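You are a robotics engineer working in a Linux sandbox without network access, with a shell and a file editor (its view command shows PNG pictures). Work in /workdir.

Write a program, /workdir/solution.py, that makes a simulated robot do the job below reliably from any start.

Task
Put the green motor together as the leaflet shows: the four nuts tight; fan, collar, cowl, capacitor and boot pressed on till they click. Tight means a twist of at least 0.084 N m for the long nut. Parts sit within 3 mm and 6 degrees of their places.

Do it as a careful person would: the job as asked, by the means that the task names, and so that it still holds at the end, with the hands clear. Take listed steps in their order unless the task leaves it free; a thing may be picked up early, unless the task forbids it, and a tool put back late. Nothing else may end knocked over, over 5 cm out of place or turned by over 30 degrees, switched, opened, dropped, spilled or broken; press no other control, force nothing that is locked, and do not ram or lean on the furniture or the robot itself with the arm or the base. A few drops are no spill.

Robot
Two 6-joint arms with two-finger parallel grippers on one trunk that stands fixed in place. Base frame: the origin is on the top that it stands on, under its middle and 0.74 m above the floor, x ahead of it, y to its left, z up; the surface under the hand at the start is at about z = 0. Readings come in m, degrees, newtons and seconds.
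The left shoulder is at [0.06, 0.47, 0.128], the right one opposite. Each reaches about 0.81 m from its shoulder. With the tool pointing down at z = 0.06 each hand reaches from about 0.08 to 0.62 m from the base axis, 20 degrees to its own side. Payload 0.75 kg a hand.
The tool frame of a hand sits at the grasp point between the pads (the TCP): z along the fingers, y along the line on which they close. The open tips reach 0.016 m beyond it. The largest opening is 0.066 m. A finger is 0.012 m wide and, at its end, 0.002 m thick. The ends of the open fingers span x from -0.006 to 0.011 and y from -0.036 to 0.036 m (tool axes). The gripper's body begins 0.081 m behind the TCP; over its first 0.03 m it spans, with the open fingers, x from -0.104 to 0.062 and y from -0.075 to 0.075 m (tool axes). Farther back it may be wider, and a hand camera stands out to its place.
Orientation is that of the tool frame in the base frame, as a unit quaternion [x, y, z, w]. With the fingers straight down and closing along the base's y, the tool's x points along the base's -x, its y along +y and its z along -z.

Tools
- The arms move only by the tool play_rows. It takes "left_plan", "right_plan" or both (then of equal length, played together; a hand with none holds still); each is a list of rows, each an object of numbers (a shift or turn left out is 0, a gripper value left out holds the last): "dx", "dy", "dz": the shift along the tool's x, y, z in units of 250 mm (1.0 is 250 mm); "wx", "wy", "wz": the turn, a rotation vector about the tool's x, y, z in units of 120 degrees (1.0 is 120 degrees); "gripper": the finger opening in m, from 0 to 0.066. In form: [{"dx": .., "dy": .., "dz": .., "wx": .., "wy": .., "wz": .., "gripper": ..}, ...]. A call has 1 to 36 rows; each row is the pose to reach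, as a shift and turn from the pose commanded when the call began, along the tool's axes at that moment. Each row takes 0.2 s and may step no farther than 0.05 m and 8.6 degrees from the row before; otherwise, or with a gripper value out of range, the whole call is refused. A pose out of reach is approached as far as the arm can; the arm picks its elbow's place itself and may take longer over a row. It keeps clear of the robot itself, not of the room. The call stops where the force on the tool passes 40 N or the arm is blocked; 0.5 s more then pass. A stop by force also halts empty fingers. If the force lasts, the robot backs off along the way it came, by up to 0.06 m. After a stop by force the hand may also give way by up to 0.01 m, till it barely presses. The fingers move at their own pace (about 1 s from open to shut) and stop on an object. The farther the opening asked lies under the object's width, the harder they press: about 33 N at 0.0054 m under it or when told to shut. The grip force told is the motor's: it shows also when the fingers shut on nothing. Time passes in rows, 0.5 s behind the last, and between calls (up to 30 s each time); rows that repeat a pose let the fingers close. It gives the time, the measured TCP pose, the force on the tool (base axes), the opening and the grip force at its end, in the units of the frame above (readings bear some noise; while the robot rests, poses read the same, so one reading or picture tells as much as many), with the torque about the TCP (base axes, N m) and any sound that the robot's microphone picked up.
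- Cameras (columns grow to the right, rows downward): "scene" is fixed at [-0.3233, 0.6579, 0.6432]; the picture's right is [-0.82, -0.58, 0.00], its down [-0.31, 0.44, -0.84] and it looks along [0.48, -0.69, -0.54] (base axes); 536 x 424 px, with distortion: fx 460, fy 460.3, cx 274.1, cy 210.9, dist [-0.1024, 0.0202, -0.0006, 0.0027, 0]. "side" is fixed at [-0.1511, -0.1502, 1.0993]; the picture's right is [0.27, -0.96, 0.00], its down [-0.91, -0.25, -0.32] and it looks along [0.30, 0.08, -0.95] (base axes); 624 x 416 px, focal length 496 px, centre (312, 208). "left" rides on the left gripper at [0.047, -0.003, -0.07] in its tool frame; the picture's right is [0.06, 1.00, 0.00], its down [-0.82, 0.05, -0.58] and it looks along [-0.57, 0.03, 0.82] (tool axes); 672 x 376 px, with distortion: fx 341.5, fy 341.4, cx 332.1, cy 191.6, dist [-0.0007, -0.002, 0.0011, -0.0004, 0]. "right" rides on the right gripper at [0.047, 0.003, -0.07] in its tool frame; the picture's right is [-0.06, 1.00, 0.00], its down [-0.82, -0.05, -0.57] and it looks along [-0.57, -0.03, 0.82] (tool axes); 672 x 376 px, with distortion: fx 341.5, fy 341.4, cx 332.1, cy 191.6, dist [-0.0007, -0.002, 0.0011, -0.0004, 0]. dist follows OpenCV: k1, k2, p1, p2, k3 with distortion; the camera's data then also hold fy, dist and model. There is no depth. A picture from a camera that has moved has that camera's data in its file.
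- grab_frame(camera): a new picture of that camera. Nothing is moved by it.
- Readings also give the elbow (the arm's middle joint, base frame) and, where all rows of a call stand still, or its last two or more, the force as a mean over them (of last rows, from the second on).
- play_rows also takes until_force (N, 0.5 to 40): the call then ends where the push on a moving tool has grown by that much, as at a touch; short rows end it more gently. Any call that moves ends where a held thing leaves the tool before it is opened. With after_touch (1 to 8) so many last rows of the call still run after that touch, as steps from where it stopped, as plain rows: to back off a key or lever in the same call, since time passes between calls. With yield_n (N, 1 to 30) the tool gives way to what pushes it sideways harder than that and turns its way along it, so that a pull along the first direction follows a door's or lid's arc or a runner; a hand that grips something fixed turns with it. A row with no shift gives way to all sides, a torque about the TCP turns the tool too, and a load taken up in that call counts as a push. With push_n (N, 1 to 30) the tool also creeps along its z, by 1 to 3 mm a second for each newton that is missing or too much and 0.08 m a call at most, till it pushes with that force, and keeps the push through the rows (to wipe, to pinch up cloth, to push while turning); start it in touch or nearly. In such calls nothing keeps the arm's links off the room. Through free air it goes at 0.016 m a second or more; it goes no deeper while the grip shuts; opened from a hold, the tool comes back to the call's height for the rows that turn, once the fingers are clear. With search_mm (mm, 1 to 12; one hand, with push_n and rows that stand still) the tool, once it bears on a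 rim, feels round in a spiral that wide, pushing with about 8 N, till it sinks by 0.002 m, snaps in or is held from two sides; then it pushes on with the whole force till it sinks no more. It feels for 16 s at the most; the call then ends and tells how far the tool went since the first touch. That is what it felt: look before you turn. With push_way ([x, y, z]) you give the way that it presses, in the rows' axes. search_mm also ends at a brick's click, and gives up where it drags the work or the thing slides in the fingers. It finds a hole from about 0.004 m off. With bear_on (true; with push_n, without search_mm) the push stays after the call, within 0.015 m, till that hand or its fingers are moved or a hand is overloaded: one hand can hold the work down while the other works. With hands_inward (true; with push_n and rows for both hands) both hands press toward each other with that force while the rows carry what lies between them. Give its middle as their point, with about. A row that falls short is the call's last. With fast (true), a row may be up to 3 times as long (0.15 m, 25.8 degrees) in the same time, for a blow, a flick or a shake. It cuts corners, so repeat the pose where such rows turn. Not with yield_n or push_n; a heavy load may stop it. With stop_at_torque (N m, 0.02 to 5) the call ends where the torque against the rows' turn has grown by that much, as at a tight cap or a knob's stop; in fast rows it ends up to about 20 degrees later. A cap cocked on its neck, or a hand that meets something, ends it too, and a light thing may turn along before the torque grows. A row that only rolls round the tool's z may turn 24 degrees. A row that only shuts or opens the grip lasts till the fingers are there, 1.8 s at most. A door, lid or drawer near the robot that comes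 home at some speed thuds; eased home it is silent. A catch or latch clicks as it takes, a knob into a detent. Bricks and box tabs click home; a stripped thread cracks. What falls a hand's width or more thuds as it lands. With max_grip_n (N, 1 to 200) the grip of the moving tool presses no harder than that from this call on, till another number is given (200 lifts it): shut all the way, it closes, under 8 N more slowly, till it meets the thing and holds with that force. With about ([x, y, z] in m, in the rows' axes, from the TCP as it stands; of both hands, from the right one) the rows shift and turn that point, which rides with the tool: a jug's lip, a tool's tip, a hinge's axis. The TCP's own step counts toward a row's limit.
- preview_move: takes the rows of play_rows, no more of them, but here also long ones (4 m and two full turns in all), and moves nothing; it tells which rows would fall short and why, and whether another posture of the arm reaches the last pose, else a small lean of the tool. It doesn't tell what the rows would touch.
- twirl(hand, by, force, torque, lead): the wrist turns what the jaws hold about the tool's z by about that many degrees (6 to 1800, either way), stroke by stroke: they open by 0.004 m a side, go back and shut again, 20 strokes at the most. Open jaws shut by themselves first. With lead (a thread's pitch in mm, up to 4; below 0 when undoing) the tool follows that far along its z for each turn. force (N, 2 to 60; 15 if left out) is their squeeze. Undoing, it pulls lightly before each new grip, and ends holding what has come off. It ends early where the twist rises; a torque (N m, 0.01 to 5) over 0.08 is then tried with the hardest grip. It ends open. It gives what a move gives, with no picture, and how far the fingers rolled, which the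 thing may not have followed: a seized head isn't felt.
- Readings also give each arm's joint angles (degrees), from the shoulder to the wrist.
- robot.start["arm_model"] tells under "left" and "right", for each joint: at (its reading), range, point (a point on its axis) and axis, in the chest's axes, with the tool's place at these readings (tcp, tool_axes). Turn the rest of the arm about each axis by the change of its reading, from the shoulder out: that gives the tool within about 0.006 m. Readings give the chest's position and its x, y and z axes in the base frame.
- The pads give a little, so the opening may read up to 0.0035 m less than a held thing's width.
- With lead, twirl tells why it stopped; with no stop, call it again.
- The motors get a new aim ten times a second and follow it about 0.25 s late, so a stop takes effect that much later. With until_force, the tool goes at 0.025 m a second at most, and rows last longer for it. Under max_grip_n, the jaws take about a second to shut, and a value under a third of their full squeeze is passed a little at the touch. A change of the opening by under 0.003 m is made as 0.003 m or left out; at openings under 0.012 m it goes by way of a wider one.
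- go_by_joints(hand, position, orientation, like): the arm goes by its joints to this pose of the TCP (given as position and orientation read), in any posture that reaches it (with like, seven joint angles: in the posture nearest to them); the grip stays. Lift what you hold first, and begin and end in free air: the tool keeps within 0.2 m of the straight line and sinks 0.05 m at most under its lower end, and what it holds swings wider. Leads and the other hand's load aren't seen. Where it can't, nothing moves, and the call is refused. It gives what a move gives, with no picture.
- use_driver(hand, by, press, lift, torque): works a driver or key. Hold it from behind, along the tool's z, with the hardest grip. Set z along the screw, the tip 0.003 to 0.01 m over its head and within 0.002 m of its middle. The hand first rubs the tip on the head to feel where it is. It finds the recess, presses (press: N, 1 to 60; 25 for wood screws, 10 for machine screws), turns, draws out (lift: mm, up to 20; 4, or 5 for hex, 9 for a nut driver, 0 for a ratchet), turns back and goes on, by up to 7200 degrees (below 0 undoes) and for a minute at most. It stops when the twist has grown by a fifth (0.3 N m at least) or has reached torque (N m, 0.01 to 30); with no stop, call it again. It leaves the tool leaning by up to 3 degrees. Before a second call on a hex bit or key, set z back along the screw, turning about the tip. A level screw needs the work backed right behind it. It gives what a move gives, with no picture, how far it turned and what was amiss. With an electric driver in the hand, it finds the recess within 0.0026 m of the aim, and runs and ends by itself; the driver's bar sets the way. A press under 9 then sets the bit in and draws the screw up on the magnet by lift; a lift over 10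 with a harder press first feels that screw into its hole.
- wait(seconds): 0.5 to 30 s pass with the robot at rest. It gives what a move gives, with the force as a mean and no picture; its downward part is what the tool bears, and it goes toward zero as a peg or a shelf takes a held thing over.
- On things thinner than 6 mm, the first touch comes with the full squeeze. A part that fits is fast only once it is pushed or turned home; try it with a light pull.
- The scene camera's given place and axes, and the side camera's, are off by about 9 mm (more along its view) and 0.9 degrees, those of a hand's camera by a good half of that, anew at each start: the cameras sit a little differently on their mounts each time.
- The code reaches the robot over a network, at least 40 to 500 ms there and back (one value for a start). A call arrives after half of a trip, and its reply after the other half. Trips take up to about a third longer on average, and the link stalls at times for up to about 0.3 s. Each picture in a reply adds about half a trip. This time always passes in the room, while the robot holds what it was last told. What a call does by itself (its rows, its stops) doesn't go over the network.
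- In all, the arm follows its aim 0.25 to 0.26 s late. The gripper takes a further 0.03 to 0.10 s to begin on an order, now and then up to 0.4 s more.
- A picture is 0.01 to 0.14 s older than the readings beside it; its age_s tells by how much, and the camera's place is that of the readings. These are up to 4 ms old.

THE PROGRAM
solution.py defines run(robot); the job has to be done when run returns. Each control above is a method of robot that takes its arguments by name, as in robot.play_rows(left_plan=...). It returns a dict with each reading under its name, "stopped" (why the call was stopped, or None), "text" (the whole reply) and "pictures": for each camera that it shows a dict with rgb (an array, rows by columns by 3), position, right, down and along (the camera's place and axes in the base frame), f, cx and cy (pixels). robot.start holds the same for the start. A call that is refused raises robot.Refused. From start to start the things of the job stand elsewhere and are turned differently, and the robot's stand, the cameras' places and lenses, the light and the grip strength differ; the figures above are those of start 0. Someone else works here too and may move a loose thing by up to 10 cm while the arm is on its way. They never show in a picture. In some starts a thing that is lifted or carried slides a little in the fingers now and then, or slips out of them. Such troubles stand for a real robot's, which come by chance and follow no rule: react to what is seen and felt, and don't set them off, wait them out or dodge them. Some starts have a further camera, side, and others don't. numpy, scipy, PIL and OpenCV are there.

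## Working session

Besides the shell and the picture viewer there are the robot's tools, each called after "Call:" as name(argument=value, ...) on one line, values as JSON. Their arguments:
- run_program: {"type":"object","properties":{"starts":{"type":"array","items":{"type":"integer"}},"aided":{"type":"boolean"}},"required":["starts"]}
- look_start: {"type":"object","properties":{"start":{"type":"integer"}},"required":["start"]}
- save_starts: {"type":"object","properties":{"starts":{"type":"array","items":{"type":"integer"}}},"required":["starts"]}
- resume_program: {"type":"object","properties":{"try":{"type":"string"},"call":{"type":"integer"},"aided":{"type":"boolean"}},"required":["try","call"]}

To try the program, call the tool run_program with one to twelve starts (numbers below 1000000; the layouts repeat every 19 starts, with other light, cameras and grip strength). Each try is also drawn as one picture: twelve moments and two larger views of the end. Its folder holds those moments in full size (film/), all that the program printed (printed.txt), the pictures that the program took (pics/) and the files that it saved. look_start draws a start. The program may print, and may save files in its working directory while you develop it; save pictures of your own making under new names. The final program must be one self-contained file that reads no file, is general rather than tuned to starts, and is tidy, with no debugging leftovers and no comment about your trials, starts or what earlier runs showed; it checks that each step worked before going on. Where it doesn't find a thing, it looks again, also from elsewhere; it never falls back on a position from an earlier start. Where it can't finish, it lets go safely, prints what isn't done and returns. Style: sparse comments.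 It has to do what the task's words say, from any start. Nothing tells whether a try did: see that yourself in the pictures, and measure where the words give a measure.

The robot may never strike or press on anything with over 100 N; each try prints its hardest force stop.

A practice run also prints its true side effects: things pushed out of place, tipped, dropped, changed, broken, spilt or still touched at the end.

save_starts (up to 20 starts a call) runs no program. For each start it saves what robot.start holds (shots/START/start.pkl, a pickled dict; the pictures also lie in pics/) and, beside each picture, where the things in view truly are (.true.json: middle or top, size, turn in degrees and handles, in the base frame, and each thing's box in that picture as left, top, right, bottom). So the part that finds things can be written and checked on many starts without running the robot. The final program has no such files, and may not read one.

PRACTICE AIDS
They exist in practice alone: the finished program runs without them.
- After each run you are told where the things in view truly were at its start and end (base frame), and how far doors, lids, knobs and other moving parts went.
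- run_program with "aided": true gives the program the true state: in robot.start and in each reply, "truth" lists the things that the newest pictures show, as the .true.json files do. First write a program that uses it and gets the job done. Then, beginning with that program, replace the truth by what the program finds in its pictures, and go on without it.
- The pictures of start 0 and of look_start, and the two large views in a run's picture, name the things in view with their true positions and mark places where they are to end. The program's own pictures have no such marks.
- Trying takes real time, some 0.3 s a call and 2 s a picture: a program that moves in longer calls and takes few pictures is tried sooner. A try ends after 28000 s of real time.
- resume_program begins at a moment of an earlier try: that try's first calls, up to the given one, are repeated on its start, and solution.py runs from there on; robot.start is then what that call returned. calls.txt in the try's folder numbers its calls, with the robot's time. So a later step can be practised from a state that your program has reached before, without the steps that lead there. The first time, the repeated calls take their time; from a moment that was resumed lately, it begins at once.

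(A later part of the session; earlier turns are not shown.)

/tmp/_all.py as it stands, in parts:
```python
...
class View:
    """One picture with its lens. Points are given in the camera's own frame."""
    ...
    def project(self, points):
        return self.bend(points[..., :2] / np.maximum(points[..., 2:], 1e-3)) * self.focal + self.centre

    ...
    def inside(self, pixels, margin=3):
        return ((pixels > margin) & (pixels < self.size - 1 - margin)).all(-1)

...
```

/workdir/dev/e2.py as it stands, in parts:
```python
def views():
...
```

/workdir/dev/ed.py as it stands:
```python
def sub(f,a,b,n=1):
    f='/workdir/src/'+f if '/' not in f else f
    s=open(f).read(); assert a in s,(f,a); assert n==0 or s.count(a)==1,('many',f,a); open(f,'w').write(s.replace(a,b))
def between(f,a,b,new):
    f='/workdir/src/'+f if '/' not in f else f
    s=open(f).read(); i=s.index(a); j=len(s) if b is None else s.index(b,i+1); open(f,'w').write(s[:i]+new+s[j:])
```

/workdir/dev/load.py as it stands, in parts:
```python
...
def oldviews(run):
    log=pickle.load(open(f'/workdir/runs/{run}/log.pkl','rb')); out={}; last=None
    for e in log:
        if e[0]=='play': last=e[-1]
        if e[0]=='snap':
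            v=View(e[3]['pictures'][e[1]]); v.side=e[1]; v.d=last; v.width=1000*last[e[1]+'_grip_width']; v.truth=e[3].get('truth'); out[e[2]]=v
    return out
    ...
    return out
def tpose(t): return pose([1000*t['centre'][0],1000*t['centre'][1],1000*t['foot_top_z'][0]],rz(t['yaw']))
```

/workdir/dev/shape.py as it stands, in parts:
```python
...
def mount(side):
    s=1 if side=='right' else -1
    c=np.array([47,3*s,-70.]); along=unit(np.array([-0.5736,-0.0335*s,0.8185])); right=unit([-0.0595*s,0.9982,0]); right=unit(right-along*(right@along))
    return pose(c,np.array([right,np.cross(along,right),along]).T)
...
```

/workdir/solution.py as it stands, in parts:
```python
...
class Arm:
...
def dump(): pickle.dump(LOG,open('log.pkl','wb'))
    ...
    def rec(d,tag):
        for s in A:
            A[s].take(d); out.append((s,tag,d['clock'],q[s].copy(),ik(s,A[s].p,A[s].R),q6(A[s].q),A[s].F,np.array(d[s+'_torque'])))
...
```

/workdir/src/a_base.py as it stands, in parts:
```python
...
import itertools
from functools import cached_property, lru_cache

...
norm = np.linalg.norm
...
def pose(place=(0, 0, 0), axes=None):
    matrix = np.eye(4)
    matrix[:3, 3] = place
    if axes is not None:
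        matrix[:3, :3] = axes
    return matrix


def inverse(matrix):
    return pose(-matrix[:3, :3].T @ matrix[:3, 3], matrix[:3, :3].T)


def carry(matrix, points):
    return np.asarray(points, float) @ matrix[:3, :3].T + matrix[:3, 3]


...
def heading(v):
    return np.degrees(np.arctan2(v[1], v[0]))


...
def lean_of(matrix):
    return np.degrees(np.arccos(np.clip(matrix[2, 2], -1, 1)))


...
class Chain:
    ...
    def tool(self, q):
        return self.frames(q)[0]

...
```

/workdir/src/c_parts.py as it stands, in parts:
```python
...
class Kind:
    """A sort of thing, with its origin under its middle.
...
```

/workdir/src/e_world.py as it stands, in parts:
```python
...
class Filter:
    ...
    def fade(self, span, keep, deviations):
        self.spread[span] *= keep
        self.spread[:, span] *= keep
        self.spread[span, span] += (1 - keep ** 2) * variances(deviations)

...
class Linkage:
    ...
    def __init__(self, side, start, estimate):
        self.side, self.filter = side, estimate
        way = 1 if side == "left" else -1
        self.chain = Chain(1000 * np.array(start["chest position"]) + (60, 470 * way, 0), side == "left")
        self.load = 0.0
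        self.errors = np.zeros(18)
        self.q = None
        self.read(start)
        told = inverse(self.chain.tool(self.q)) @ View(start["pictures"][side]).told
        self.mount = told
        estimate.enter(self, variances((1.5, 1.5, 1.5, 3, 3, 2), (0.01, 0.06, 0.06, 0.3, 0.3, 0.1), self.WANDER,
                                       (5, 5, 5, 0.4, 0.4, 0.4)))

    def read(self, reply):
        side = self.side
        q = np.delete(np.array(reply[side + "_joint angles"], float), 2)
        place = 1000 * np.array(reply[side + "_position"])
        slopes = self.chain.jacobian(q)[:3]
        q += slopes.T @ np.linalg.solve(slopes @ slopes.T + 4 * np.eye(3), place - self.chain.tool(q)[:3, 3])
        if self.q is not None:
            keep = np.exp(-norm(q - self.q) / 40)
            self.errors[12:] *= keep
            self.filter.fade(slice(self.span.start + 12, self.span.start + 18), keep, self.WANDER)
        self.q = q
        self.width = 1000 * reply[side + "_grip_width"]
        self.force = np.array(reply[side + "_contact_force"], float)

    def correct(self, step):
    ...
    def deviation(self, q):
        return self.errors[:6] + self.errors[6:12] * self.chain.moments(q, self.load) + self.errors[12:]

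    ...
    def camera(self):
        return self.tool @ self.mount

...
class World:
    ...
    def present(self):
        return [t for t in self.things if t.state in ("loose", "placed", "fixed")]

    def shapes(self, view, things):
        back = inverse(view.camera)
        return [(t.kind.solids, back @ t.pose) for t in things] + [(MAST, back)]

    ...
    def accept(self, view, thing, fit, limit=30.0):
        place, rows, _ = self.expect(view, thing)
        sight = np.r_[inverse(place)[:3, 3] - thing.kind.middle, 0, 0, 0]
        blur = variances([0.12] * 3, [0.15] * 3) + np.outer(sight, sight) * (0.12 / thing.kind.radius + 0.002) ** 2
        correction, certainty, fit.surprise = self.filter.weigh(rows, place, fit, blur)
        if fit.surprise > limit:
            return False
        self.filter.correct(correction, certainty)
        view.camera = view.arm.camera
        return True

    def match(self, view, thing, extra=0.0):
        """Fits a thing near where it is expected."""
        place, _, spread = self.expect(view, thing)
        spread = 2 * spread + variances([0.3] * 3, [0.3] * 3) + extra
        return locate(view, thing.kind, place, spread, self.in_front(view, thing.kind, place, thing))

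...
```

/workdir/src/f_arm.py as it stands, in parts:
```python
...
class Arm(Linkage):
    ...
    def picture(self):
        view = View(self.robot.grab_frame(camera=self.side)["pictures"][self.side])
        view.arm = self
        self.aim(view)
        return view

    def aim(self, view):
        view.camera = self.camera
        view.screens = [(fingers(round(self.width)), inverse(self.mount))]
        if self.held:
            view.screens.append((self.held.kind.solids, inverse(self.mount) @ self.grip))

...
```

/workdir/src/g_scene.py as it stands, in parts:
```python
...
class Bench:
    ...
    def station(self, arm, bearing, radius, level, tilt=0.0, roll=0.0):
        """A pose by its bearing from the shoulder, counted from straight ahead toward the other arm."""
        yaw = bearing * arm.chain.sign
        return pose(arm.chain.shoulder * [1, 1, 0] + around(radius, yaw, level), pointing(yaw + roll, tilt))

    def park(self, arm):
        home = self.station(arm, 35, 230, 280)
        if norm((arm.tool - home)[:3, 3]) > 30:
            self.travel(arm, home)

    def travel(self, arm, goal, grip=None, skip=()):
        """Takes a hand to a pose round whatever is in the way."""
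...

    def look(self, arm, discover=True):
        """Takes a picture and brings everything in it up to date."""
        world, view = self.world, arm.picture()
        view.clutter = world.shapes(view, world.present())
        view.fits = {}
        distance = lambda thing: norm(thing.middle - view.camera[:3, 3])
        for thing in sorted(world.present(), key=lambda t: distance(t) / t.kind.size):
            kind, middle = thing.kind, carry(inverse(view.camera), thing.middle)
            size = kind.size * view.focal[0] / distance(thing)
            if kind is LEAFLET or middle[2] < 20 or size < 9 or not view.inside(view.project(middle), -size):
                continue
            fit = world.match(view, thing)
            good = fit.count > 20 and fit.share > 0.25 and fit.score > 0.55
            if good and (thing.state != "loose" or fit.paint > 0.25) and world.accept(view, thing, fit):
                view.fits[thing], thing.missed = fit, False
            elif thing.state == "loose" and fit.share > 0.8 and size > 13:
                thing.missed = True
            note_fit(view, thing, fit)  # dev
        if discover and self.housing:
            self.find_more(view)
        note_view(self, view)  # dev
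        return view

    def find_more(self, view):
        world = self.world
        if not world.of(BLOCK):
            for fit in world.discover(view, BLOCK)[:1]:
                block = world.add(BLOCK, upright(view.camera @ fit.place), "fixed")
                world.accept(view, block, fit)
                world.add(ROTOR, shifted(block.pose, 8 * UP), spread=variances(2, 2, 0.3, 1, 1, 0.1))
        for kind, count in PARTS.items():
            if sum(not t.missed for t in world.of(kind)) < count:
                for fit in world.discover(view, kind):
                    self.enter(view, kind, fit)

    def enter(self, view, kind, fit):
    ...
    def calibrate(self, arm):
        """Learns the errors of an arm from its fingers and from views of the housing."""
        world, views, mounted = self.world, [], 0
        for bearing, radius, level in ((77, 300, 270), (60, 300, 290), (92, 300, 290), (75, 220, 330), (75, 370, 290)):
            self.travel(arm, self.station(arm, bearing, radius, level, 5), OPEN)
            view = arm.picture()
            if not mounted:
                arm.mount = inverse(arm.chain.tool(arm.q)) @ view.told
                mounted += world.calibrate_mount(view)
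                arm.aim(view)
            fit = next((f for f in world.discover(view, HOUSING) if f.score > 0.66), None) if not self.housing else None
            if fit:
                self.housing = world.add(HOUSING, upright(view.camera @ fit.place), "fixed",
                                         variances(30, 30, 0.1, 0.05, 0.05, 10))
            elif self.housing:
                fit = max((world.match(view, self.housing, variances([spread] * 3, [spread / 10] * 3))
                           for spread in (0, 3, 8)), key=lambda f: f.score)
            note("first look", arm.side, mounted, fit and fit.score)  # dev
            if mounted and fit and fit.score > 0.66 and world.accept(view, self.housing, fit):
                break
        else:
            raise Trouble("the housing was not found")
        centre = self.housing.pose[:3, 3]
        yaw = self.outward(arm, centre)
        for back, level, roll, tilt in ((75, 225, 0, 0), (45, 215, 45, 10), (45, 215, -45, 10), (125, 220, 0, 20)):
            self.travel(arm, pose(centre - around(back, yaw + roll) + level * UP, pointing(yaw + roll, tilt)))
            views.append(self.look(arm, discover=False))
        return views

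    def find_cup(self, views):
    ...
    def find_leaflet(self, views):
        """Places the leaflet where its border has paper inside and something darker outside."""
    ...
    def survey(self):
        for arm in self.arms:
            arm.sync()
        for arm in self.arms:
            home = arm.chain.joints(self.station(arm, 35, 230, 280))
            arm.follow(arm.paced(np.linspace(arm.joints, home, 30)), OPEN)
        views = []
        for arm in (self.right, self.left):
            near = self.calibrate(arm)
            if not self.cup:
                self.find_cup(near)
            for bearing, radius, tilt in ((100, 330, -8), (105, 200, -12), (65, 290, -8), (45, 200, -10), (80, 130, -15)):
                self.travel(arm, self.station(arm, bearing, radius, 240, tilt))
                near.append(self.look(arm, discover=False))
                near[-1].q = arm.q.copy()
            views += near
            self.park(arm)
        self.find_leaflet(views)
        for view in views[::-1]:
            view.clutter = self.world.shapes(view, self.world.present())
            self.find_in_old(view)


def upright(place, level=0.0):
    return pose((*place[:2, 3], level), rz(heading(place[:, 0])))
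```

```bash
cd /workdir; cat > dev/build.py <<'E'
import glob,sys,re
final='final' in sys.argv
src=''.join(open(f).read() for f in sorted(glob.glob('/workdir/src/[a-y]_*.py')))
if final:
    src=''.join(l for l in src.splitlines(True) if not l.rstrip().endswith('# dev'))
else:
    opts=dict(a.split('=',1) for a in sys.argv[1:] if '=' in a)
    src+='\n\nOPTS=%r\n'%opts+open('/workdir/src/z_dev.py').read()
    if 'exp' in opts: src+='\n'+open('/workdir/dev/'+opts['exp']).read()
compile(src,'solution.py','exec')
open('/workdir/solution.py','w').write(src)
print(len(src.splitlines()),'lines','final' if final else 'dev')
E
cat > src/z_dev.py <<'E'
import os, pickle, time, traceback, io
np.set_printoptions(precision=2, suppress=True, linewidth=220)
DEV = dict(log=None, calls=0, clock=0.0, pic=0, truth=None, dir='.', draw=True)
def note(*a):
    if DEV['log'] is None: DEV['log'] = open(DEV['dir'] + '/log.txt', 'w', buffering=1)
    print('[%d %.0fs]' % (DEV['calls'], DEV['clock']), *[round(float(x), 2) if isinstance(x, (float, np.floating)) else x for x in a], file=DEV['log'])
def note_fit(view, thing, fit):
    view.__dict__.setdefault('tried', []).append((thing, fit))
def note_view(bench, view):
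    tried = view.__dict__.get('tried', [])
    note('view', view.number, view.arm.side, ' | '.join('%s %.2f/%.1f/%.1f%s' % (t.kind.name[-6:], f.score, f.share, f.paint, ' s%.0f' % f.surprise * (f.surprise > 8) if t in view.fits and hasattr(f, 'surprise') else '' if t in view.fits else ' X%.0f' % getattr(f, 'surprise', 0)) for t, f in tried if f.count > 20 and f.share > 0.25))
    if not DEV['draw']: return
    im = cv2.resize((255 * (view.rgb[:, :, ::-1] / 255.) ** 0.8).astype(np.uint8), None, fx=2, fy=2, interpolation=cv2.INTER_CUBIC)
    for f in {id(f): f for f in [f for _, f in tried] + list(view.fits.values())}.values():
        if f.count >= 10 and hasattr(f, 'hits') and len(f.hits) == len(f.points):
            for p, h in zip(view.project(carry(f.place, f.points)), f.hits):
                cv2.circle(im, tuple(int(v) for v in ((p + 0.5) * 2 - 0.5) * 16), 14, (0, 255, 0) if h else (0, 0, 255), -1, cv2.LINE_AA, 4)
    os.makedirs(DEV['dir'] + '/o', exist_ok=True)
    cv2.imwrite(DEV['dir'] + '/o/%03d.jpg' % view.number, im[::-1, ::-1])
    view.tried = []
def note_truth(*names):
    for t in DEV['truth'] or []:
        if any(n in t['name'] for n in names) or not names: note('  truth', t['name'], [round(1000 * c) for c in t['centre']], 'z', t['foot_top_z'], 'yaw', t['yaw'], 'tilt', t['tilt'])
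def note_world(bench):
    for t in bench.world.things:
        s = np.sqrt(np.abs(np.diag(bench.world.filter.spread)[t.span]))
        note('  thing', t.kind.name, t.state, 'MISSED' * t.missed, t.pose[:3, 3], 'yaw %.1f lean %.1f' % (heading(t.pose[:, 0]), lean_of(t.pose)), s[:3])
    for a in bench.arms: note('  arm', a.side, a.errors[:12], a.mount[:3, 3], a.bias[-1], a.bias[1])
class Saver(pickle.Pickler):
    def persistent_id(self, o):
        if isinstance(o, Kind): return o.name
        if isinstance(o, Recorder): return '#robot'
        if isinstance(o, type) and globals().get(o.__name__) is o and o.__module__ == Kind.__module__: return '@' + o.__name__
        if isinstance(o, dict) and 'pictures' in o: return '#reply'
        if isinstance(o, View): return '#reply'
class Loader(pickle.Unpickler):
    def persistent_load(self, k):
        if k == '#robot': return DEV['robot']
        if k == '#reply': return {}
        if k[0] == '@': return globals()[k[1:]]
        return next(v for v in globals().values() if isinstance(v, Kind) and v.name == k)
def checkpoint(bench, name):
    note('=====', name, 'cpu %.0f real %.0f' % (time.process_time(), time.time() - DEV['t0']))
    with open(DEV['dir'] + '/state_%s_%d.pkl' % (name.replace(' ', ''), DEV['calls']), 'wb') as f: Saver(f).dump(bench)
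    if OPTS.get('stop') == name.replace(' ', ''): raise KeyboardInterrupt
class Recorder:
    def __init__(self, robot):
        self.r, self.Refused, self.start = robot, robot.Refused, robot.start
        self.f = open(DEV['dir'] + '/rec.pkl', 'wb'); pickle.dump(robot.start, self.f)
    def __getattr__(self, name):
        def call(**kw):
            DEV['calls'] += 1
            try: d = getattr(self.r, name)(**kw)
            except self.Refused as e:
                note('REFUSED', name, e); pickle.dump((name, kw, e.args), self.f); raise
            pickle.dump((name, kw, d), self.f); self.f.flush()
            DEV['clock'] = d.get('clock', DEV['clock'])
            if name == 'grab_frame': DEV['truth'] = d.get('truth')
            odd = {k: v for k, v in d.items() if v and not k.startswith(('left_', 'right_', 'chest')) and k not in ('text', 'clock', 'truth', 'pictures', 'taken')}
            if odd: note('reply', name, odd)
            return d
        return call
_View_init = View.__init__
def _init(self, p): _View_init(self, p); self.number = DEV['calls']
View.__init__ = _init
_run = run
def run(robot):
    DEV['t0'] = time.time()
    DEV['robot'] = robot = Recorder(robot)
    try:
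        if 'state' in OPTS:
            DEV['calls'] = int(OPTS['state'].split('_')[-1][:-4])
            bench = Loader(open('/workdir/runs/' + OPTS['state'], 'rb')).load()
            globals().get('experiment', Job.work)(bench)
        else: _run(robot)
    except KeyboardInterrupt: note('stopped by option')
    except Exception:
        note(traceback.format_exc()); print(traceback.format_exc()[-600:])
    note('END cpu %.0f real %.0f' % (time.process_time(), time.time() - DEV['t0']))
E
python - <<'E'
exec(open('/workdir/dev/ed.py').read())
sub('e_world.py','''        if self.q is not None:
            keep = np.exp(-norm(q - self.q) / 40)
            self.errors[12:] *= keep
            self.filter.fade(slice(self.span.start + 12, self.span.start + 18), keep, self.WANDER)
        self.q = q
        self.width = 1000 * reply[side + "_grip_width"]
        self.force = np.array(reply[side + "_contact_force"], float)
''','''        self.stand(q)
        self.width = 1000 * reply[side + "_grip_width"]
        self.force = np.array(reply[side + "_contact_force"], float)

    def stand(self, q):
        if self.q is not None:
            keep = np.exp(-norm(q - self.q) / 40)
            self.errors[12:] *= keep
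            self.filter.fade(slice(self.span.start + 12, self.span.start + 18), keep, self.WANDER)
        self.q = q
''')
sub('e_world.py','''        told = inverse(self.chain.tool(self.q)) @ View(start["pictures"][side]).told
        self.mount = told
''','''        self.mount = pose()
''')
sub('f_arm.py','''        view.arm = self
''','''        view.arm, view.q, view.fits = self, self.q, {}
''')
between('g_scene.py','    def look(self','    def find_more','''    def look(self, arm, discover=True):
        view = arm.picture()
        self.study(view, discover)
        return view

    def study(self, view, discover=True):
        """Brings everything that a picture shows up to date."""
        world = self.world
        view.clutter = world.shapes(view, world.present())
        distance = lambda thing: norm(thing.middle - view.camera[:3, 3])
        for thing in sorted(world.present(), key=lambda t: distance(t) / t.kind.size):
            kind, middle = thing.kind, carry(inverse(view.camera), thing.middle)
            size = kind.size * view.focal[0] / distance(thing)
            if kind is LEAFLET or thing in view.fits or middle[2] < 20 or size < 9 or not view.inside(view.project(middle), -size):
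                continue
            fit = world.match(view, thing)
            good = fit.count > 20 and fit.share > 0.25 and fit.score > 0.55
            if good and (thing.state != "loose" or fit.paint > 0.25) and world.accept(view, thing, fit):
                view.fits[thing], thing.missed = fit, False
            elif thing.state == "loose" and fit.share > 0.8 and size > 13:
                thing.missed = True
            note_fit(view, thing, fit)  # dev
        if discover:
            self.find_more(view)
        note_view(self, view)  # dev

    def recall(self, view):
        """Puts an earlier picture where the arm is now known to have stood."""
        arm, now = view.arm, view.arm.q
        arm.stand(view.q)
        arm.aim(view)
        yield view
        arm.stand(now)

''')
sub('g_scene.py','    def recall(self, view):','    @contextmanager\n    def recall(self, view):')
sub('a_base.py','from functools','from contextlib import contextmanager\nfrom functools')
between('g_scene.py','        views = []\n        for arm in (self.right','def upright','''        views = []
        for arm in (self.right, self.left):
            views += self.calibrate(arm)
            for bearing, radius, tilt in ((100, 330, -8), (105, 200, -12), (80, 130, -15), (45, 200, -10), (65, 290, -8)):
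                self.travel(arm, self.station(arm, bearing, radius, 240, tilt))
                views.append(self.look(arm, discover=False))
            self.park(arm)
        for view in views:
            view.camera = view.arm.chain.tool(view.q + view.arm.deviation(view.q)) @ view.arm.mount
        self.find_cup(views)
        self.find_leaflet(views)
        for view in views:
            with self.recall(view):
                self.study(view)


''')
sub('g_scene.py','''            if not mounted:
                arm.mount = inverse(arm.chain.tool(arm.q)) @ view.told
''','''            if not mounted:
                arm.mount = inverse(arm.chain.tool(arm.q)) @ view.told
''')
E
cat > src/h_job.py <<'E'


# ---------------------------------------------------------------- the job

class Job(Bench):
    def work(self):
        self.survey()
        note_world(self)  # dev
        checkpoint(self, "survey")  # dev


def run(robot):
    Job(robot).work()
E
python dev/build.py; cat runs/005_start0/calls.txt | head -5; sed -n 1,20p runs/005_start0/printed.txt
```

```text
1494 lines dev
1 0.1 s preview_move
2 0.1 s preview_move
3 0.9 s go_by_joints
4 1.7 s go_by_joints
5 3.9 s play_rows
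1798471371.8078876
every row is in reach
right hand would fall short: row 1 (row 1: joint 5 at its end (1 is at the shoulder); short by 0.055 m and 0.0 degrees; no clear posture reaches the last pose from here; it does with the tool turned by [30.0, 0.0, 0.0] degrees about the base axes)
0.9 (array([-0.1,  0.5, -3. ]), array([0.3445, 0.4579, 0.114 ])) ['clock: 0.9']
1.7 (array([-0.7, -0.1, -2.9]), array([0.0023, 0.6873, 0.1153])) ['clock: 1.7']
left [-0.1   0.73 -0.06 -0.2   0.03  0.3 ] [ 26.  -1.  12.   0.  -2. -29.] None []
right [-0.1   0.83  0.24  0.1  -0.07  0.1 ] [55. -4. 19. -0. -6. -0.] None []
left [-0.1   0.45  0.07 -0.2  -0.02  0.  ] [45. -8.  5.  0.  2.  0.] None []
right [-0.7   0.35  0.37  0.   -0.22 -0.4 ] [45. -8.  5.  0.  2.  0.] None []
left [ 0.3   0.11  1.3  -0.   -0.2   0.3 ] [  0.  26. -19.   0.  -7.   0.] None []
right [-0.1   0.21  1.1  -0.   -0.1  -0.3 ] [  0.  26. -19.   0.  -7.   0.] None []
left [ 0.1   0.3   1.04 -0.   -0.05 -0.  ] [-30.   1.  -6.   0.  -5.   0.] None []
right [ 0.4   0.2   0.94 -0.1   0.15 -0.1 ] [-30.   1.  -6.   0.  -5.   0.] None []
left [-0.1   0.71  0.23  0.    0.15 -0.1 ] [ 10. -25.  24.  -0.  -8.  -0.] None []
right [-0.3   0.81  0.03  0.1   0.15 -0.1 ] [ 10. -25.  24.  -0.  -8.  -0.] None []
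right [ 0.08  0.29  1.12 -0.1  -0.11  0.2 ] [ -0.  34. -29.   0.   4.   0.] None []
right [ 0.08  0.22  0.72 -0.   -0.04  0.1 ] [  0.   2.  -0.   0. -10. -50.] None []
right [ 0.08  0.62  0.62  0.    0.06 -0.5 ] [  0.   0.   0.  -0.   0. 100.] None []
right [-0.02  1.04  0.22  0.    0.25  0.5 ] [  0. -22.  23.  -0.  -8. -50.] None []
right [-0.2   0.89  0.14  0.1  -0.04  0.2 ] [ 0. -9.  0.  0. 23. -0.] None []
```

Call:
run_program(starts=[0,1,2,7])

```text
start 0: the program ran to its end; ended at 12 s after 8 calls; force stops 0; side effects: none; picture: runs/007_start0/film.png
truly, at the start (base frame, m): cleaned rotor middle [0.18, 0.155, 0.091], turned -90.0 degrees; white grease slinger middle [0.033, 0.115, 0.004], turned -114.0 degrees; sealed motor bearing middle [0.105, 0.096, 0.004], turned -101.0 degrees; green end shield middle [0.226, 0.321, 0.012], turned -85.0 degrees; black dust seal middle [-0.016, -0.101, 0.004], turned -105.0 degrees; brass spacer middle [-0.076, -0.132, 0.004], turned -65.0 degrees; long nut middle [0.143, 0.234, 0.007], turned -99.0 degrees; long nut middle [0.044, 0.288, 0.007], turned -93.0 degrees; long nut middle [-0.03, 0.096, 0.007], turned -67.0 degrees; long nut middle [0.091, 0.324, 0.007], turned -66.0 degrees; yellow cooling fan middle [0.087, -0.143, 0.011], turned -81.0 degrees; red fan collar middle [0.011, -0.345, 0.005], turned -126.0 degrees; black fan cowl middle [0.232, -0.315, 0.034], turned -112.0 degrees; white motor capacitor middle [0.208, -0.155, 0.028], turned -60.0 degrees; blue capacitor boot middle [0.083, -0.271, 0.008], turned -61.0 degrees; winding wire coil middle [0.5, -0.4, 0.009], turned -70.0 degrees
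truly, at the end (base frame, m): cleaned rotor middle [0.18, 0.155, 0.091], turned -90.0 degrees; white grease slinger middle [0.033, 0.115, 0.004], turned -114.0 degrees; sealed motor bearing middle [0.105, 0.096, 0.004], turned -101.0 degrees; green end shield middle [0.226, 0.321, 0.012], turned -85.0 degrees; black dust seal middle [-0.016, -0.101, 0.004], turned -105.0 degrees; brass spacer middle [-0.076, -0.132, 0.004], turned -65.0 degrees; long nut middle [0.143, 0.234, 0.007], turned -99.0 degrees; long nut middle [0.044, 0.288, 0.007], turned -93.0 degrees; long nut middle [-0.03, 0.096, 0.007], turned -67.0 degrees; long nut middle [0.091, 0.324, 0.007], turned -66.0 degrees; yellow cooling fan middle [0.087, -0.143, 0.011], turned -81.0 degrees; red fan collar middle [0.011, -0.345, 0.005], turned -126.0 degrees; black fan cowl middle [0.232, -0.315, 0.034], turned -112.0 degrees; white motor capacitor middle [0.208, -0.155, 0.028], turned -60.0 degrees; blue capacitor boot middle [0.083, -0.271, 0.008], turned -61.0 degrees; motor leaflet middle [0.401, 0.007, 0.133], turned -82.0 degrees
.py", line 1426, in <genexpr>
    note('view', view.number, view.arm.side, ' | '.join('%s %.2f/%.1f/%.1f%s' % (t.kind.name[-6:], f.score, f.share, f.paint, ' s%.0f' % f.surprise * (f.surprise > 8) if t in view.fits and hasattr(f, 'surprise') else '' if t in view.fits else ' X%.0f' % getattr(f, 'surprise', 0)) for t, f in tried if f.count > 20 and f.share > 0.25))
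                                                                                                                              ~~~~~~~~~~~~~~~~~~~~~~^~~~~~~~~~~~~~~~~~
TypeError: can't multiply sequence by non-int of type 'numpy.bool'

start 1: the program ran to its end; ended at 14 s after 8 calls; force stops 0; side effects: none; picture: runs/007_start1/film.png
truly, at the start (base frame, m): cleaned rotor middle [0.18, 0.155, 0.091], turned -90.0 degrees; white grease slinger middle [0.148, 0.079, 0.004], turned -64.0 degrees; sealed motor bearing middle [-0.071, 0.076, 0.004], turned -93.0 degrees; green end shield middle [0.238, 0.256, 0.012], turned -88.0 degrees; black dust seal middle [0.014, -0.246, 0.004], turned -95.0 degrees; brass spacer middle [-0.022, -0.286, 0.004], turned -115.0 degrees; long nut middle [0.16, 0.233, 0.007], turned -52.0 degrees; long nut middle [-0.032, 0.155, 0.007], turned -63.0 degrees; long nut middle [0.122, 0.126, 0.007], turned -110.0 degrees; long nut middle [0.128, 0.164, 0.007], turned -124.0 degrees; yellow cooling fan middle [0.027, -0.11, 0.011], turned -96.0 degrees; red fan collar middle [0.079, -0.176, 0.005], turned -93.0 degrees; black fan cowl middle [0.207, -0.363, 0.034], turned -65.0 degrees; white motor capacitor middle [0.171, -0.179, 0.028], turned -71.0 degrees; blue capacitor boot middle [0.07, -0.266, 0.008], turned -118.0 degrees; motor leaflet middle [0.375, -0.058, 0.133], turned -86.0 degrees
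truly, at the end (base frame, m): cleaned rotor middle [0.18, 0.155, 0.091], turned -90.0 degrees; white grease slinger middle [0.148, 0.079, 0.004], turned -64.0 degrees; sealed motor bearing middle [-0.071, 0.076, 0.004], turned -93.0 degrees; green end shield middle [0.238, 0.256, 0.012], turned -88.0 degrees; black dust seal middle [0.014, -0.246, 0.004], turned -95.0 degrees; brass spacer middle [-0.022, -0.286, 0.004], turned -115.0 degrees; long nut middle [0.16, 0.233, 0.007], turned -52.0 degrees; long nut middle [-0.032, 0.155, 0.007], turned -63.0 degrees; long nut middle [0.122, 0.126, 0.007], turned -110.0 degrees; long nut middle [0.128, 0.164, 0.007], turned -124.0 degrees; yellow cooling fan middle [0.027, -0.11, 0.011], turned -96.0 degrees; red fan collar middle [0.079, -0.176, 0.005], turned -93.0 degrees; black fan cowl middle [0.207, -0.363, 0.034], turned -65.0 degrees; white motor capacitor middle [0.171, -0.179, 0.028], turned -71.0 degrees; blue capacitor boot middle [0.07, -0.266, 0.008], turned -118.0 degrees; motor leaflet middle [0.375, -0.058, 0.133], turned -86.0 degrees
.py", line 1426, in <genexpr>
    note('view', view.number, view.arm.side, ' | '.join('%s %.2f/%.1f/%.1f%s' % (t.kind.name[-6:], f.score, f.share, f.paint, ' s%.0f' % f.surprise * (f.surprise > 8) if t in view.fits and hasattr(f, 'surprise') else '' if t in view.fits else ' X%.0f' % getattr(f, 'surprise', 0)) for t, f in tried if f.count > 20 and f.share > 0.25))
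                                                                                                                              ~~~~~~~~~~~~~~~~~~~~~~^~~~~~~~~~~~~~~~~~
TypeError: can't multiply sequence by non-int of type 'numpy.bool'

start 2: the program ran to its end; ended at 12 s after 8 calls; force stops 0; side effects: none; picture: runs/007_start2/film.png
truly, at the start (base frame, m): cleaned rotor middle [0.23, 0.155, 0.091], turned -90.0 degrees; white grease slinger middle [0.106, 0.034, 0.004], turned -86.0 degrees; sealed motor bearing middle [0.103, 0.094, 0.004], turned -84.0 degrees; green end shield middle [0.221, 0.268, 0.012], turned -81.0 degrees; black dust seal middle [0.177, -0.233, 0.004], turned -78.0 degrees; brass spacer middle [0.018, -0.136, 0.004], turned -104.0 degrees; long nut middle [0.034, 0.141, 0.007], turned -75.0 degrees; long nut middle [0.018, 0.251, 0.007], turned -108.0 degrees; long nut middle [0.091, 0.189, 0.007], turned -101.0 degrees; long nut middle [0.172, 0.347, 0.007], turned -96.0 degrees; yellow cooling fan middle [0.149, -0.137, 0.011], turned -84.0 degrees; red fan collar middle [0.113, -0.282, 0.005], turned -97.0 degrees; black fan cowl middle [0.342, -0.289, 0.034], turned -79.0 degrees; white motor capacitor middle [0.227, -0.17, 0.028], turned -97.0 degrees; blue capacitor boot middle [0.199, -0.335, 0.008], turned -118.0 degrees; stripped grey stator middle [0.56, 0.44, 0.024], turned -70.0 degrees
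truly, at the end (base frame, m): cleaned rotor middle [0.23, 0.155, 0.091], turned -90.0 degrees; white grease slinger middle [0.106, 0.034, 0.004], turned -86.0 degrees; sealed motor bearing middle [0.103, 0.094, 0.004], turned -84.0 degrees; green end shield middle [0.221, 0.268, 0.012], turned -81.0 degrees; black dust seal middle [0.177, -0.233, 0.004], turned -78.0 degrees; brass spacer middle [0.018, -0.136, 0.004], turned -104.0 degrees; long nut middle [0.034, 0.141, 0.007], turned -75.0 degrees; long nut middle [0.018, 0.251, 0.007], turned -108.0 degrees; long nut middle [0.091, 0.189, 0.007], turned -101.0 degrees; long nut middle [0.172, 0.347, 0.007], turned -96.0 degrees; yellow cooling fan middle [0.149, -0.137, 0.011], turned -84.0 degrees; red fan collar middle [0.113, -0.282, 0.005], turned -97.0 degrees; black fan cowl middle [0.342, -0.289, 0.034], turned -79.0 degrees; white motor capacitor middle [0.227, -0.17, 0.028], turned -97.0 degrees; blue capacitor boot middle [0.199, -0.335, 0.008], turned -118.0 degrees; motor leaflet middle [0.413, 0.052, 0.133], turned -85.0 degrees
.py", line 1426, in <genexpr>
    note('view', view.number, view.arm.side, ' | '.join('%s %.2f/%.1f/%.1f%s' % (t.kind.name[-6:], f.score, f.share, f.paint, ' s%.0f' % f.surprise * (f.surprise > 8) if t in view.fits and hasattr(f, 'surprise') else '' if t in view.fits else ' X%.0f' % getattr(f, 'surprise', 0)) for t, f in tried if f.count > 20 and f.share > 0.25))
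                                                                                                                              ~~~~~~~~~~~~~~~~~~~~~~^~~~~~~~~~~~~~~~~~
TypeError: can't multiply sequence by non-int of type 'numpy.bool'

start 7: the program ran to its end; ended at 14 s after 8 calls; force stops 0; side effects: none; picture: runs/007_start7/film.png
truly, at the start (base frame, m): cleaned rotor middle [0.23, 0.105, 0.091], turned -90.0 degrees; white grease slinger middle [0.233, 0.032, 0.004], turned -103.0 degrees; sealed motor bearing middle [0.046, 0.085, 0.004], turned -62.0 degrees; green end shield middle [0.268, 0.221, 0.012], turned -63.0 degrees; black dust seal middle [0.064, -0.232, 0.004], turned -96.0 degrees; brass spacer middle [0.138, -0.289, 0.004], turned -67.0 degrees; long nut middle [0.173, 0.112, 0.007], turned -92.0 degrees; long nut middle [0.088, 0.134, 0.007], turned -94.0 degrees; long nut middle [0.1, 0.036, 0.007], turned -62.0 degrees; long nut middle [0.046, 0.248, 0.007], turned -104.0 degrees; yellow cooling fan middle [0.041, -0.149, 0.011], turned -114.0 degrees; red fan collar middle [0.032, -0.319, 0.005], turned -80.0 degrees; black fan cowl middle [0.257, -0.348, 0.034], turned -68.0 degrees; white motor capacitor middle [0.195, -0.187, 0.028], turned -125.0 degrees; blue capacitor boot middle [0.222, -0.248, 0.008], turned -91.0 degrees; motor leaflet middle [0.476, 0.021, 0.133], turned -82.0 degrees
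truly, at the end (base frame, m): cleaned rotor middle [0.23, 0.105, 0.091], turned -90.0 degrees; white grease slinger middle [0.233, 0.032, 0.004], turned -103.0 degrees; sealed motor bearing middle [0.046, 0.085, 0.004], turned -62.0 degrees; green end shield middle [0.268, 0.221, 0.012], turned -63.0 degrees; black dust seal middle [0.064, -0.232, 0.004], turned -96.0 degrees; brass spacer middle [0.138, -0.289, 0.004], turned -67.0 degrees; long nut middle [0.173, 0.112, 0.007], turned -92.0 degrees; long nut middle [0.088, 0.134, 0.007], turned -94.0 degrees; long nut middle [0.1, 0.036, 0.007], turned -62.0 degrees; long nut middle [0.046, 0.248, 0.007], turned -104.0 degrees; yellow cooling fan middle [0.041, -0.149, 0.011], turned -114.0 degrees; red fan collar middle [0.032, -0.319, 0.005], turned -80.0 degrees; black fan cowl middle [0.257, -0.348, 0.034], turned -68.0 degrees; white motor capacitor middle [0.195, -0.187, 0.028], turned -125.0 degrees; blue capacitor boot middle [0.222, -0.248, 0.008], turned -91.0 degrees; motor leaflet middle [0.476, 0.021, 0.133], turned -82.0 degrees
.py", line 1426, in <genexpr>
    note('view', view.number, view.arm.side, ' | '.join('%s %.2f/%.1f/%.1f%s' % (t.kind.name[-6:], f.score, f.share, f.paint, ' s%.0f' % f.surprise * (f.surprise > 8) if t in view.fits and hasattr(f, 'surprise') else '' if t in view.fits else ' X%.0f' % getattr(f, 'surprise', 0)) for t, f in tried if f.count > 20 and f.share > 0.25))
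                                                                                                                              ~~~~~~~~~~~~~~~~~~~~~~^~~~~~~~~~~~~~~~~~
TypeError: can't multiply sequence by non-int of type 'numpy.bool'
```

```bash
cd /workdir; python - <<'E'
exec(open('/workdir/dev/ed.py').read())
sub('z_dev.py',"* (f.surprise > 8)","* int(f.surprise > 8)")
sub('z_dev.py',"'MISSED' * t.missed","'MISSED' * int(t.missed)")
E
cat > dev/replay.py <<'E'
"""replay.py RUN [opts]: runs the current sources on a recorded run's replies (commands are ignored)."""
import sys,glob,pickle,os
def records(run):
    f=open(f'/workdir/runs/{run}/rec.pkl','rb'); out=[]
    try:
        while True: out.append(pickle.load(f))
    except (EOFError,pickle.UnpicklingError): return out
class Played:
    class Refused(Exception): pass
    def __init__(s,run):
        r=records(run); s.start=r[0]; s.left=r[1:]
    def __getattr__(s,name):
        def call(**kw):
            if not s.left: raise KeyboardInterrupt
            n,k,d=s.left.pop(0)
            if n!=name: print('diverged: asked',name,'recorded',n); raise KeyboardInterrupt
            if isinstance(d,tuple): raise s.Refused(*d)
            return d
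        return call
def program(opts={},out='/tmp/rp'):
    src=''.join(open(f).read() for f in sorted(glob.glob('/workdir/src/[a-y]_*.py')))+'\n\nOPTS=%r\n'%opts+open('/workdir/src/z_dev.py').read()
    if 'exp' in opts: src+='\n'+open('/workdir/dev/'+opts['exp']).read()
    os.makedirs(out,exist_ok=True); open(out+'/prog.py','w').write(src); g={'__name__':'solution'}
    exec(compile(src,out+'/prog.py','exec'),g); g['DEV']['dir']=out
    return g
if __name__=='__main__':
    opts=dict(a.split('=',1) for a in sys.argv[2:]); g=program(opts,opts.get('out','/tmp/rp')); g['run'](Played(sys.argv[1]))
E
python dev/replay.py 007_start1; cat /tmp/rp/log.txt; python dev/build.py
```

```text
[3 4s] reply play_rows {"left joints allow a turn about the tool's z of": [170.0, -170.0]}
[4 8s] reply play_rows {"right joints allow a turn about the tool's z of": [170.0, -170.0]}
[5 10s] reply play_rows {"right joints allow a turn about the tool's z of": [170.0, -170.0]}
[6 10s] first look right 1 0.84
[7 14s] reply play_rows {"right joints allow a turn about the tool's z of": [170.0, -170.0]}
[8 14s] view 8 right ousing 0.77/1.0/0.8
[9 14s] stopped by option
[9 14s] END cpu 2 real 1
1494 lines dev
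```

```bash
cd /workdir; sed -i "s/not k.startswith(('left_', 'right_', 'chest'))/not k.startswith(('left_', 'right_', 'chest')) and 'allow a turn' not in k/" src/z_dev.py; python dev/build.py
```

```text
1494 lines dev
```

Call:
run_program(starts=[1])

```text
start 1: the program ran to its end; ended at 72 s after 46 calls; force stops 0; side effects: none; picture: runs/008_start1/film.png
truly, at the start (base frame, m): cleaned rotor middle [0.18, 0.155, 0.091], turned -90.0 degrees; white grease slinger middle [0.148, 0.079, 0.004], turned -64.0 degrees; sealed motor bearing middle [-0.071, 0.076, 0.004], turned -93.0 degrees; green end shield middle [0.238, 0.256, 0.012], turned -88.0 degrees; black dust seal middle [0.014, -0.246, 0.004], turned -95.0 degrees; brass spacer middle [-0.022, -0.286, 0.004], turned -115.0 degrees; long nut middle [0.16, 0.233, 0.007], turned -52.0 degrees; long nut middle [-0.032, 0.155, 0.007], turned -63.0 degrees; long nut middle [0.122, 0.126, 0.007], turned -110.0 degrees; long nut middle [0.128, 0.164, 0.007], turned -124.0 degrees; yellow cooling fan middle [0.027, -0.11, 0.011], turned -96.0 degrees; red fan collar middle [0.079, -0.176, 0.005], turned -93.0 degrees; black fan cowl middle [0.207, -0.363, 0.034], turned -65.0 degrees; white motor capacitor middle [0.171, -0.179, 0.028], turned -71.0 degrees; blue capacitor boot middle [0.07, -0.266, 0.008], turned -118.0 degrees; motor leaflet middle [0.375, -0.058, 0.133], turned -86.0 degrees
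truly, at the end (base frame, m): cleaned rotor middle [0.18, 0.155, 0.091], turned -90.0 degrees; white grease slinger middle [0.148, 0.079, 0.004], turned -64.0 degrees; sealed motor bearing middle [-0.071, 0.076, 0.004], turned -93.0 degrees; green end shield middle [0.238, 0.256, 0.012], turned -88.0 degrees; black dust seal middle [0.014, -0.246, 0.004], turned -95.0 degrees; brass spacer middle [-0.022, -0.286, 0.004], turned -115.0 degrees; long nut middle [0.16, 0.233, 0.007], turned -52.0 degrees; long nut middle [-0.032, 0.155, 0.007], turned -63.0 degrees; long nut middle [0.122, 0.126, 0.007], turned -110.0 degrees; long nut middle [0.128, 0.164, 0.007], turned -124.0 degrees; yellow cooling fan middle [0.027, -0.11, 0.011], turned -96.0 degrees; red fan collar middle [0.079, -0.176, 0.005], turned -93.0 degrees; black fan cowl middle [0.207, -0.363, 0.034], turned -65.0 degrees; white motor capacitor middle [0.171, -0.179, 0.028], turned -71.0 degrees; blue capacitor boot middle [0.07, -0.266, 0.008], turned -118.0 degrees; motor leaflet middle [0.375, -0.058, 0.133], turned -86.0 degrees
```

```bash
cd /workdir; cut -c1-260 runs/008_start1/log.txt
```

```text
[6 10s] first look right 1 0.84
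[8 14s] view 8 right ousing 0.77/1.0/0.8
[10 17s] view 10 right ousing 0.80/0.8/0.9
[12 21s] view 12 right ousing 0.75/0.8/0.9
[14 24s] view 14 right ousing 0.85/0.9/0.7
[16 27s] view 16 right ousing 0.73/0.5/1.0 s9
[18 30s] view 18 right ousing 0.79/0.4/0.7
[20 32s] view 20 right ousing 0.88/0.3/0.0
[22 35s] view 22 right 
[24 37s] view 24 right ousing 0.79/0.4/0.7
[27 43s] first look left 1 0.8
[29 46s] view 29 left ousing 0.77/1.0/0.9
[31 49s] view 31 left ousing 0.79/0.8/0.9
[33 54s] view 33 left ousing 0.82/0.8/0.9
[35 57s] view 35 left ousing 0.77/0.9/0.8
[37 60s] view 37 left ousing 0.79/0.4/0.9 s9
[39 62s] view 39 left ousing 0.87/0.3/0.0
[41 64s] view 41 left 
[43 67s] view 43 left 
[45 69s] view 45 left ousing 0.75/0.5/0.7
[46 72s] cup [-179.46 -214.61  135.47 -244.79]
[46 72s] leaflet 274.0 -64.0 3.0 178.94
[46 72s] found end shield [232.99 256.82] 0.83 0.93
[46 72s] found nut [154.98 236.15] 0.86 1.0
[46 72s] found nut [122.5  166.92] 0.87 1.0
[46 72s] found nut [116.55 128.5 ] 0.83 1.0
[46 72s] found nut [74.46 11.08] 0.73 0.99
[46 72s] view 8 right cup 0.84/1.0/0.0
[46 72s] found fan [  18.73 -108.53] 0.88 1.0
[46 72s] view 10 right block 0.91/0.6/0.9 | nut 0.83/1.0/1.0
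[46 72s] found slinger [140.5   81.19] 0.69 1.0
[46 72s] view 12 right block 0.91/0.3/1.0 | shield 0.82/0.3/0.7 | cup 0.66/0.5/0.0 | nut 0.84/1.0/1.0
[46 72s] view 14 right rotor 0.78/0.9/1.0 | shield 0.78/0.5/1.0 | block 0.84/0.4/0.9 | cup 0.84/0.9/0.0 | nut 0.56/0.8/0.9 s16
[46 72s] found bearing [-78.36  80.88] 0.84 0.76
[46 72s] found collar [  71.69 -175.17] 0.8 1.0
[46 72s] view 16 right fan 0.91/1.0/1.0 | block 0.89/0.4/1.0 | cup 0.83/0.8/0.0 | nut 0.49/0.9/0.8 X0
[46 72s] found boot [  61.4  -265.18] 0.84 1.0
[46 72s] found dust seal [   5.27 -245.45] 0.88 1.0
[46 72s] found spacer [ -31.43 -284.91] 0.87 1.0
[46 72s] view 18 right fan 0.93/1.0/1.0 | collar 0.80/1.0/1.0
[46 72s] found cowl [ 198.05 -363.66] 0.76 1.0
[46 72s] found capacitor [ 163.5  -178.51] 0.97 1.0
[46 72s] view 20 right fan 0.89/1.0/1.0 | cup 0.79/0.7/0.0 | boot 0.82/1.0/1.0 | t seal 0.86/0.6/0.7
[46 72s] view 22 right cowl 0.75/0.8/1.0 | fan 0.88/0.7/0.9 | boot 0.92/0.4/1.0
[46 72s] view 24 right block 0.89/0.4/0.9 | fan 0.93/1.0/1.0 | acitor 0.93/1.0/1.0 | cup 0.88/0.3/0.0 | collar 0.72/1.0/1.0
[46 72s] view 29 left fan 0.76/0.3/1.0 | cowl 0.86/0.7/1.0 | acitor 0.91/0.9/1.0 | cup 0.67/0.4/0.0 | linger 0.72/0.4/1.0 s10 | boot 0.93/1.0/1.0 | nut 0.45/0.8/0.9 X0
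[46 72s] view 31 left acitor 0.94/0.5/1.0 | cup 0.79/0.6/0.0 | boot 0.96/1.0/1.0 | collar 0.78/1.0/1.0 | t seal 0.74/1.0/1.0
[46 72s] view 33 left fan 0.86/0.7/1.0 | acitor 0.91/0.5/1.0 | cup 0.72/0.5/0.0 | boot 0.96/1.0/1.0 | earing 0.87/1.0/1.0
[46 72s] view 35 left fan 0.86/0.3/1.0 | cowl 0.79/1.0/1.0 | acitor 0.93/0.6/1.0 | boot 0.96/1.0/1.0 | nut 0.67/0.7/0.9
[46 72s] view 37 left rotor 0.85/0.6/1.0 s9 | block 0.95/0.5/1.0 s11 | linger 0.72/0.9/1.0 | earing 0.88/1.0/1.0 | boot 0.96/0.7/1.0 | nut 0.72/1.0/1.0 | nut 0.77/1.0/1.0 | nut 0.45/0.8/0.6 X0
[46 72s] view 39 left shield 0.87/0.9/1.0 | block 0.91/0.3/1.0 | earing 0.81/1.0/0.9 | nut 0.79/1.0/1.0
[46 72s] view 41 left rotor 0.78/0.7/1.0 s10 | shield 0.84/0.6/1.0 | block 0.89/0.9/1.0 | linger 0.82/1.0/1.0 | nut 0.74/1.0/1.0 | nut 0.75/1.0/1.0
[46 72s] view 43 left shield 0.80/1.0/1.0 | block 0.95/0.3/0.0 | nut 0.67/0.7/1.0
[46 72s] view 45 left rotor 0.85/1.0/1.0 | shield 0.83/0.8/1.0 | block 0.95/0.9/1.0 | linger 0.75/1.0/1.0 | nut 0.91/1.0/1.0 | nut 0.79/1.0/1.0 | nut 0.79/0.9/1.0
[46 72s]   thing housing fixed  [135.93 -19.74   0.13] yaw 89.4 lean 0.1 [0.49 0.51 0.09]
[46 72s]   thing cup fixed  [135.31 -93.56   1.28] yaw 89.4 lean 0.1 [0.45 0.47 0.17]
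[46 72s]   thing leaflet fixed  [274. -64.   0.] yaw 3.0 lean 0.0 [8.  8.  0.1]
[46 72s]   thing block fixed  [177.05 155.78   0.08] yaw -0.6 lean 0.1 [0.49 0.47 0.08]
[46 72s]   thing rotor loose  [177.24 155.36   8.94] yaw -0.9 lean 0.3 [0.52 0.51 0.19]
[46 72s]   thing end shield loose  [235.64 256.58  -0.02] yaw 1.3 lean 0.0 [0.55 0.5  0.09]
[46 72s]   thing nut loose  [157.35 234.27   0.  ] yaw 8.0 lean 0.0 [0.5  0.48 0.09]
[46 72s]   thing nut loose  [124.88 165.42  -0.05] yaw -4.1 lean 0.0 [0.49 0.46 0.09]
[46 72s]   thing nut loose  [118.95 127.17  -0.1 ] yaw 8.7 lean 0.0 [0.48 0.46 0.09]
[46 72s]   thing nut loose  [76.85  9.22 -0.  ] yaw 18.2 lean 0.0 [0.47 0.48 0.1 ]
[46 72s]   thing fan loose  [  21.73 -108.99    0.07] yaw 1.8 lean 0.0 [0.48 0.44 0.09]
[46 72s]   thing slinger loose  [143.42  80.45  -0.11] yaw 0.8 lean 0.0 [0.48 0.46 0.09]
[46 72s]   thing bearing loose  [-75.77  79.06   0.06] yaw 0.4 lean 0.0 [0.52 0.48 0.1 ]
[46 72s]   thing collar loose  [  73.31 -175.69   -0.  ] yaw 0.4 lean 0.0 [0.49 0.45 0.09]
[46 72s]   thing boot loose  [  62.98 -265.72   -0.16] yaw 0.8 lean 0.0 [0.51 0.46 0.09]
[46 72s]   thing dust seal loose  [   7.03 -245.46   -0.  ] yaw -0.3 lean 0.0 [0.51 0.47 0.09]
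[46 72s]   thing spacer loose  [ -29.72 -285.2    -0.  ] yaw -0.1 lean 0.0 [0.55 0.51 0.1 ]
[46 72s]   thing cowl loose  [ 199.59 -363.97    0.02] yaw 0.2 lean 0.1 [0.58 0.5  0.1 ]
[46 72s]   thing capacitor loose  [ 165.05 -178.89   -0.01] yaw -0.2 lean 0.0 [0.49 0.46 0.09]
[46 72s]   arm left [ 0.18 -0.98  0.75  1.59 -0.98  0.01  0.    0.02  0.01  0.14 -0.06 -0.  ] [ 47.81  -2.73 -77.27] [ 0.1   0.33 -0.12 -0.18  0.08 -0.34] [-0.1   0.29 -0.35  0.09  0.37 -0.02]
[46 72s]   arm right [-1.   -0.3   0.03  2.14  1.88  0.52  0.    0.    0.    0.05 -0.06 -0.  ] [ 50.79   7.48 -82.59] [ 0.07  0.16 -0.13 -0.11  0.21 -0.25] [ 0.09  0.4  -0.06  0.18  0.18  0.09]
[46 72s] ===== survey cpu 27 real 201
[46 72s] END cpu 27 real 201
```

```bash
cd /workdir; python dev/mont.py v/a.png 2 0.55 0 runs/008_start1/o/008.jpg runs/008_start1/o/012.jpg runs/008_start1/o/037.jpg runs/008_start1/o/039.jpg; cat dev/mont.py
```

```text
import sys,cv2,numpy as np,os
# mont.py out cols scale rot files...
out,cols,sc,rot=sys.argv[1],int(sys.argv[2]),float(sys.argv[3]),int(sys.argv[4])
ims=[]
for f in sys.argv[5:]:
    im=cv2.imread(f)
    if rot: im=im[::-1,::-1]
    im=cv2.resize(im,None,fx=sc,fy=sc,interpolation=cv2.INTER_CUBIC if sc>1 else cv2.INTER_AREA)
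    cv2.putText(im,os.path.basename(f)[:-4],(4,14),0,0.5,(0,255,255),1); ims.append(im)
h=max(i.shape[0] for i in ims); w=max(i.shape[1] for i in ims)
ims=[cv2.copyMakeBorder(i,0,h-i.shape[0],0,w-i.shape[1],0) for i in ims]
while len(ims)%cols: ims.append(np.zeros_like(ims[0]))
cv2.imwrite(out,np.vstack([np.hstack(ims[i:i+cols]) for i in range(0,len(ims),cols)]))
```

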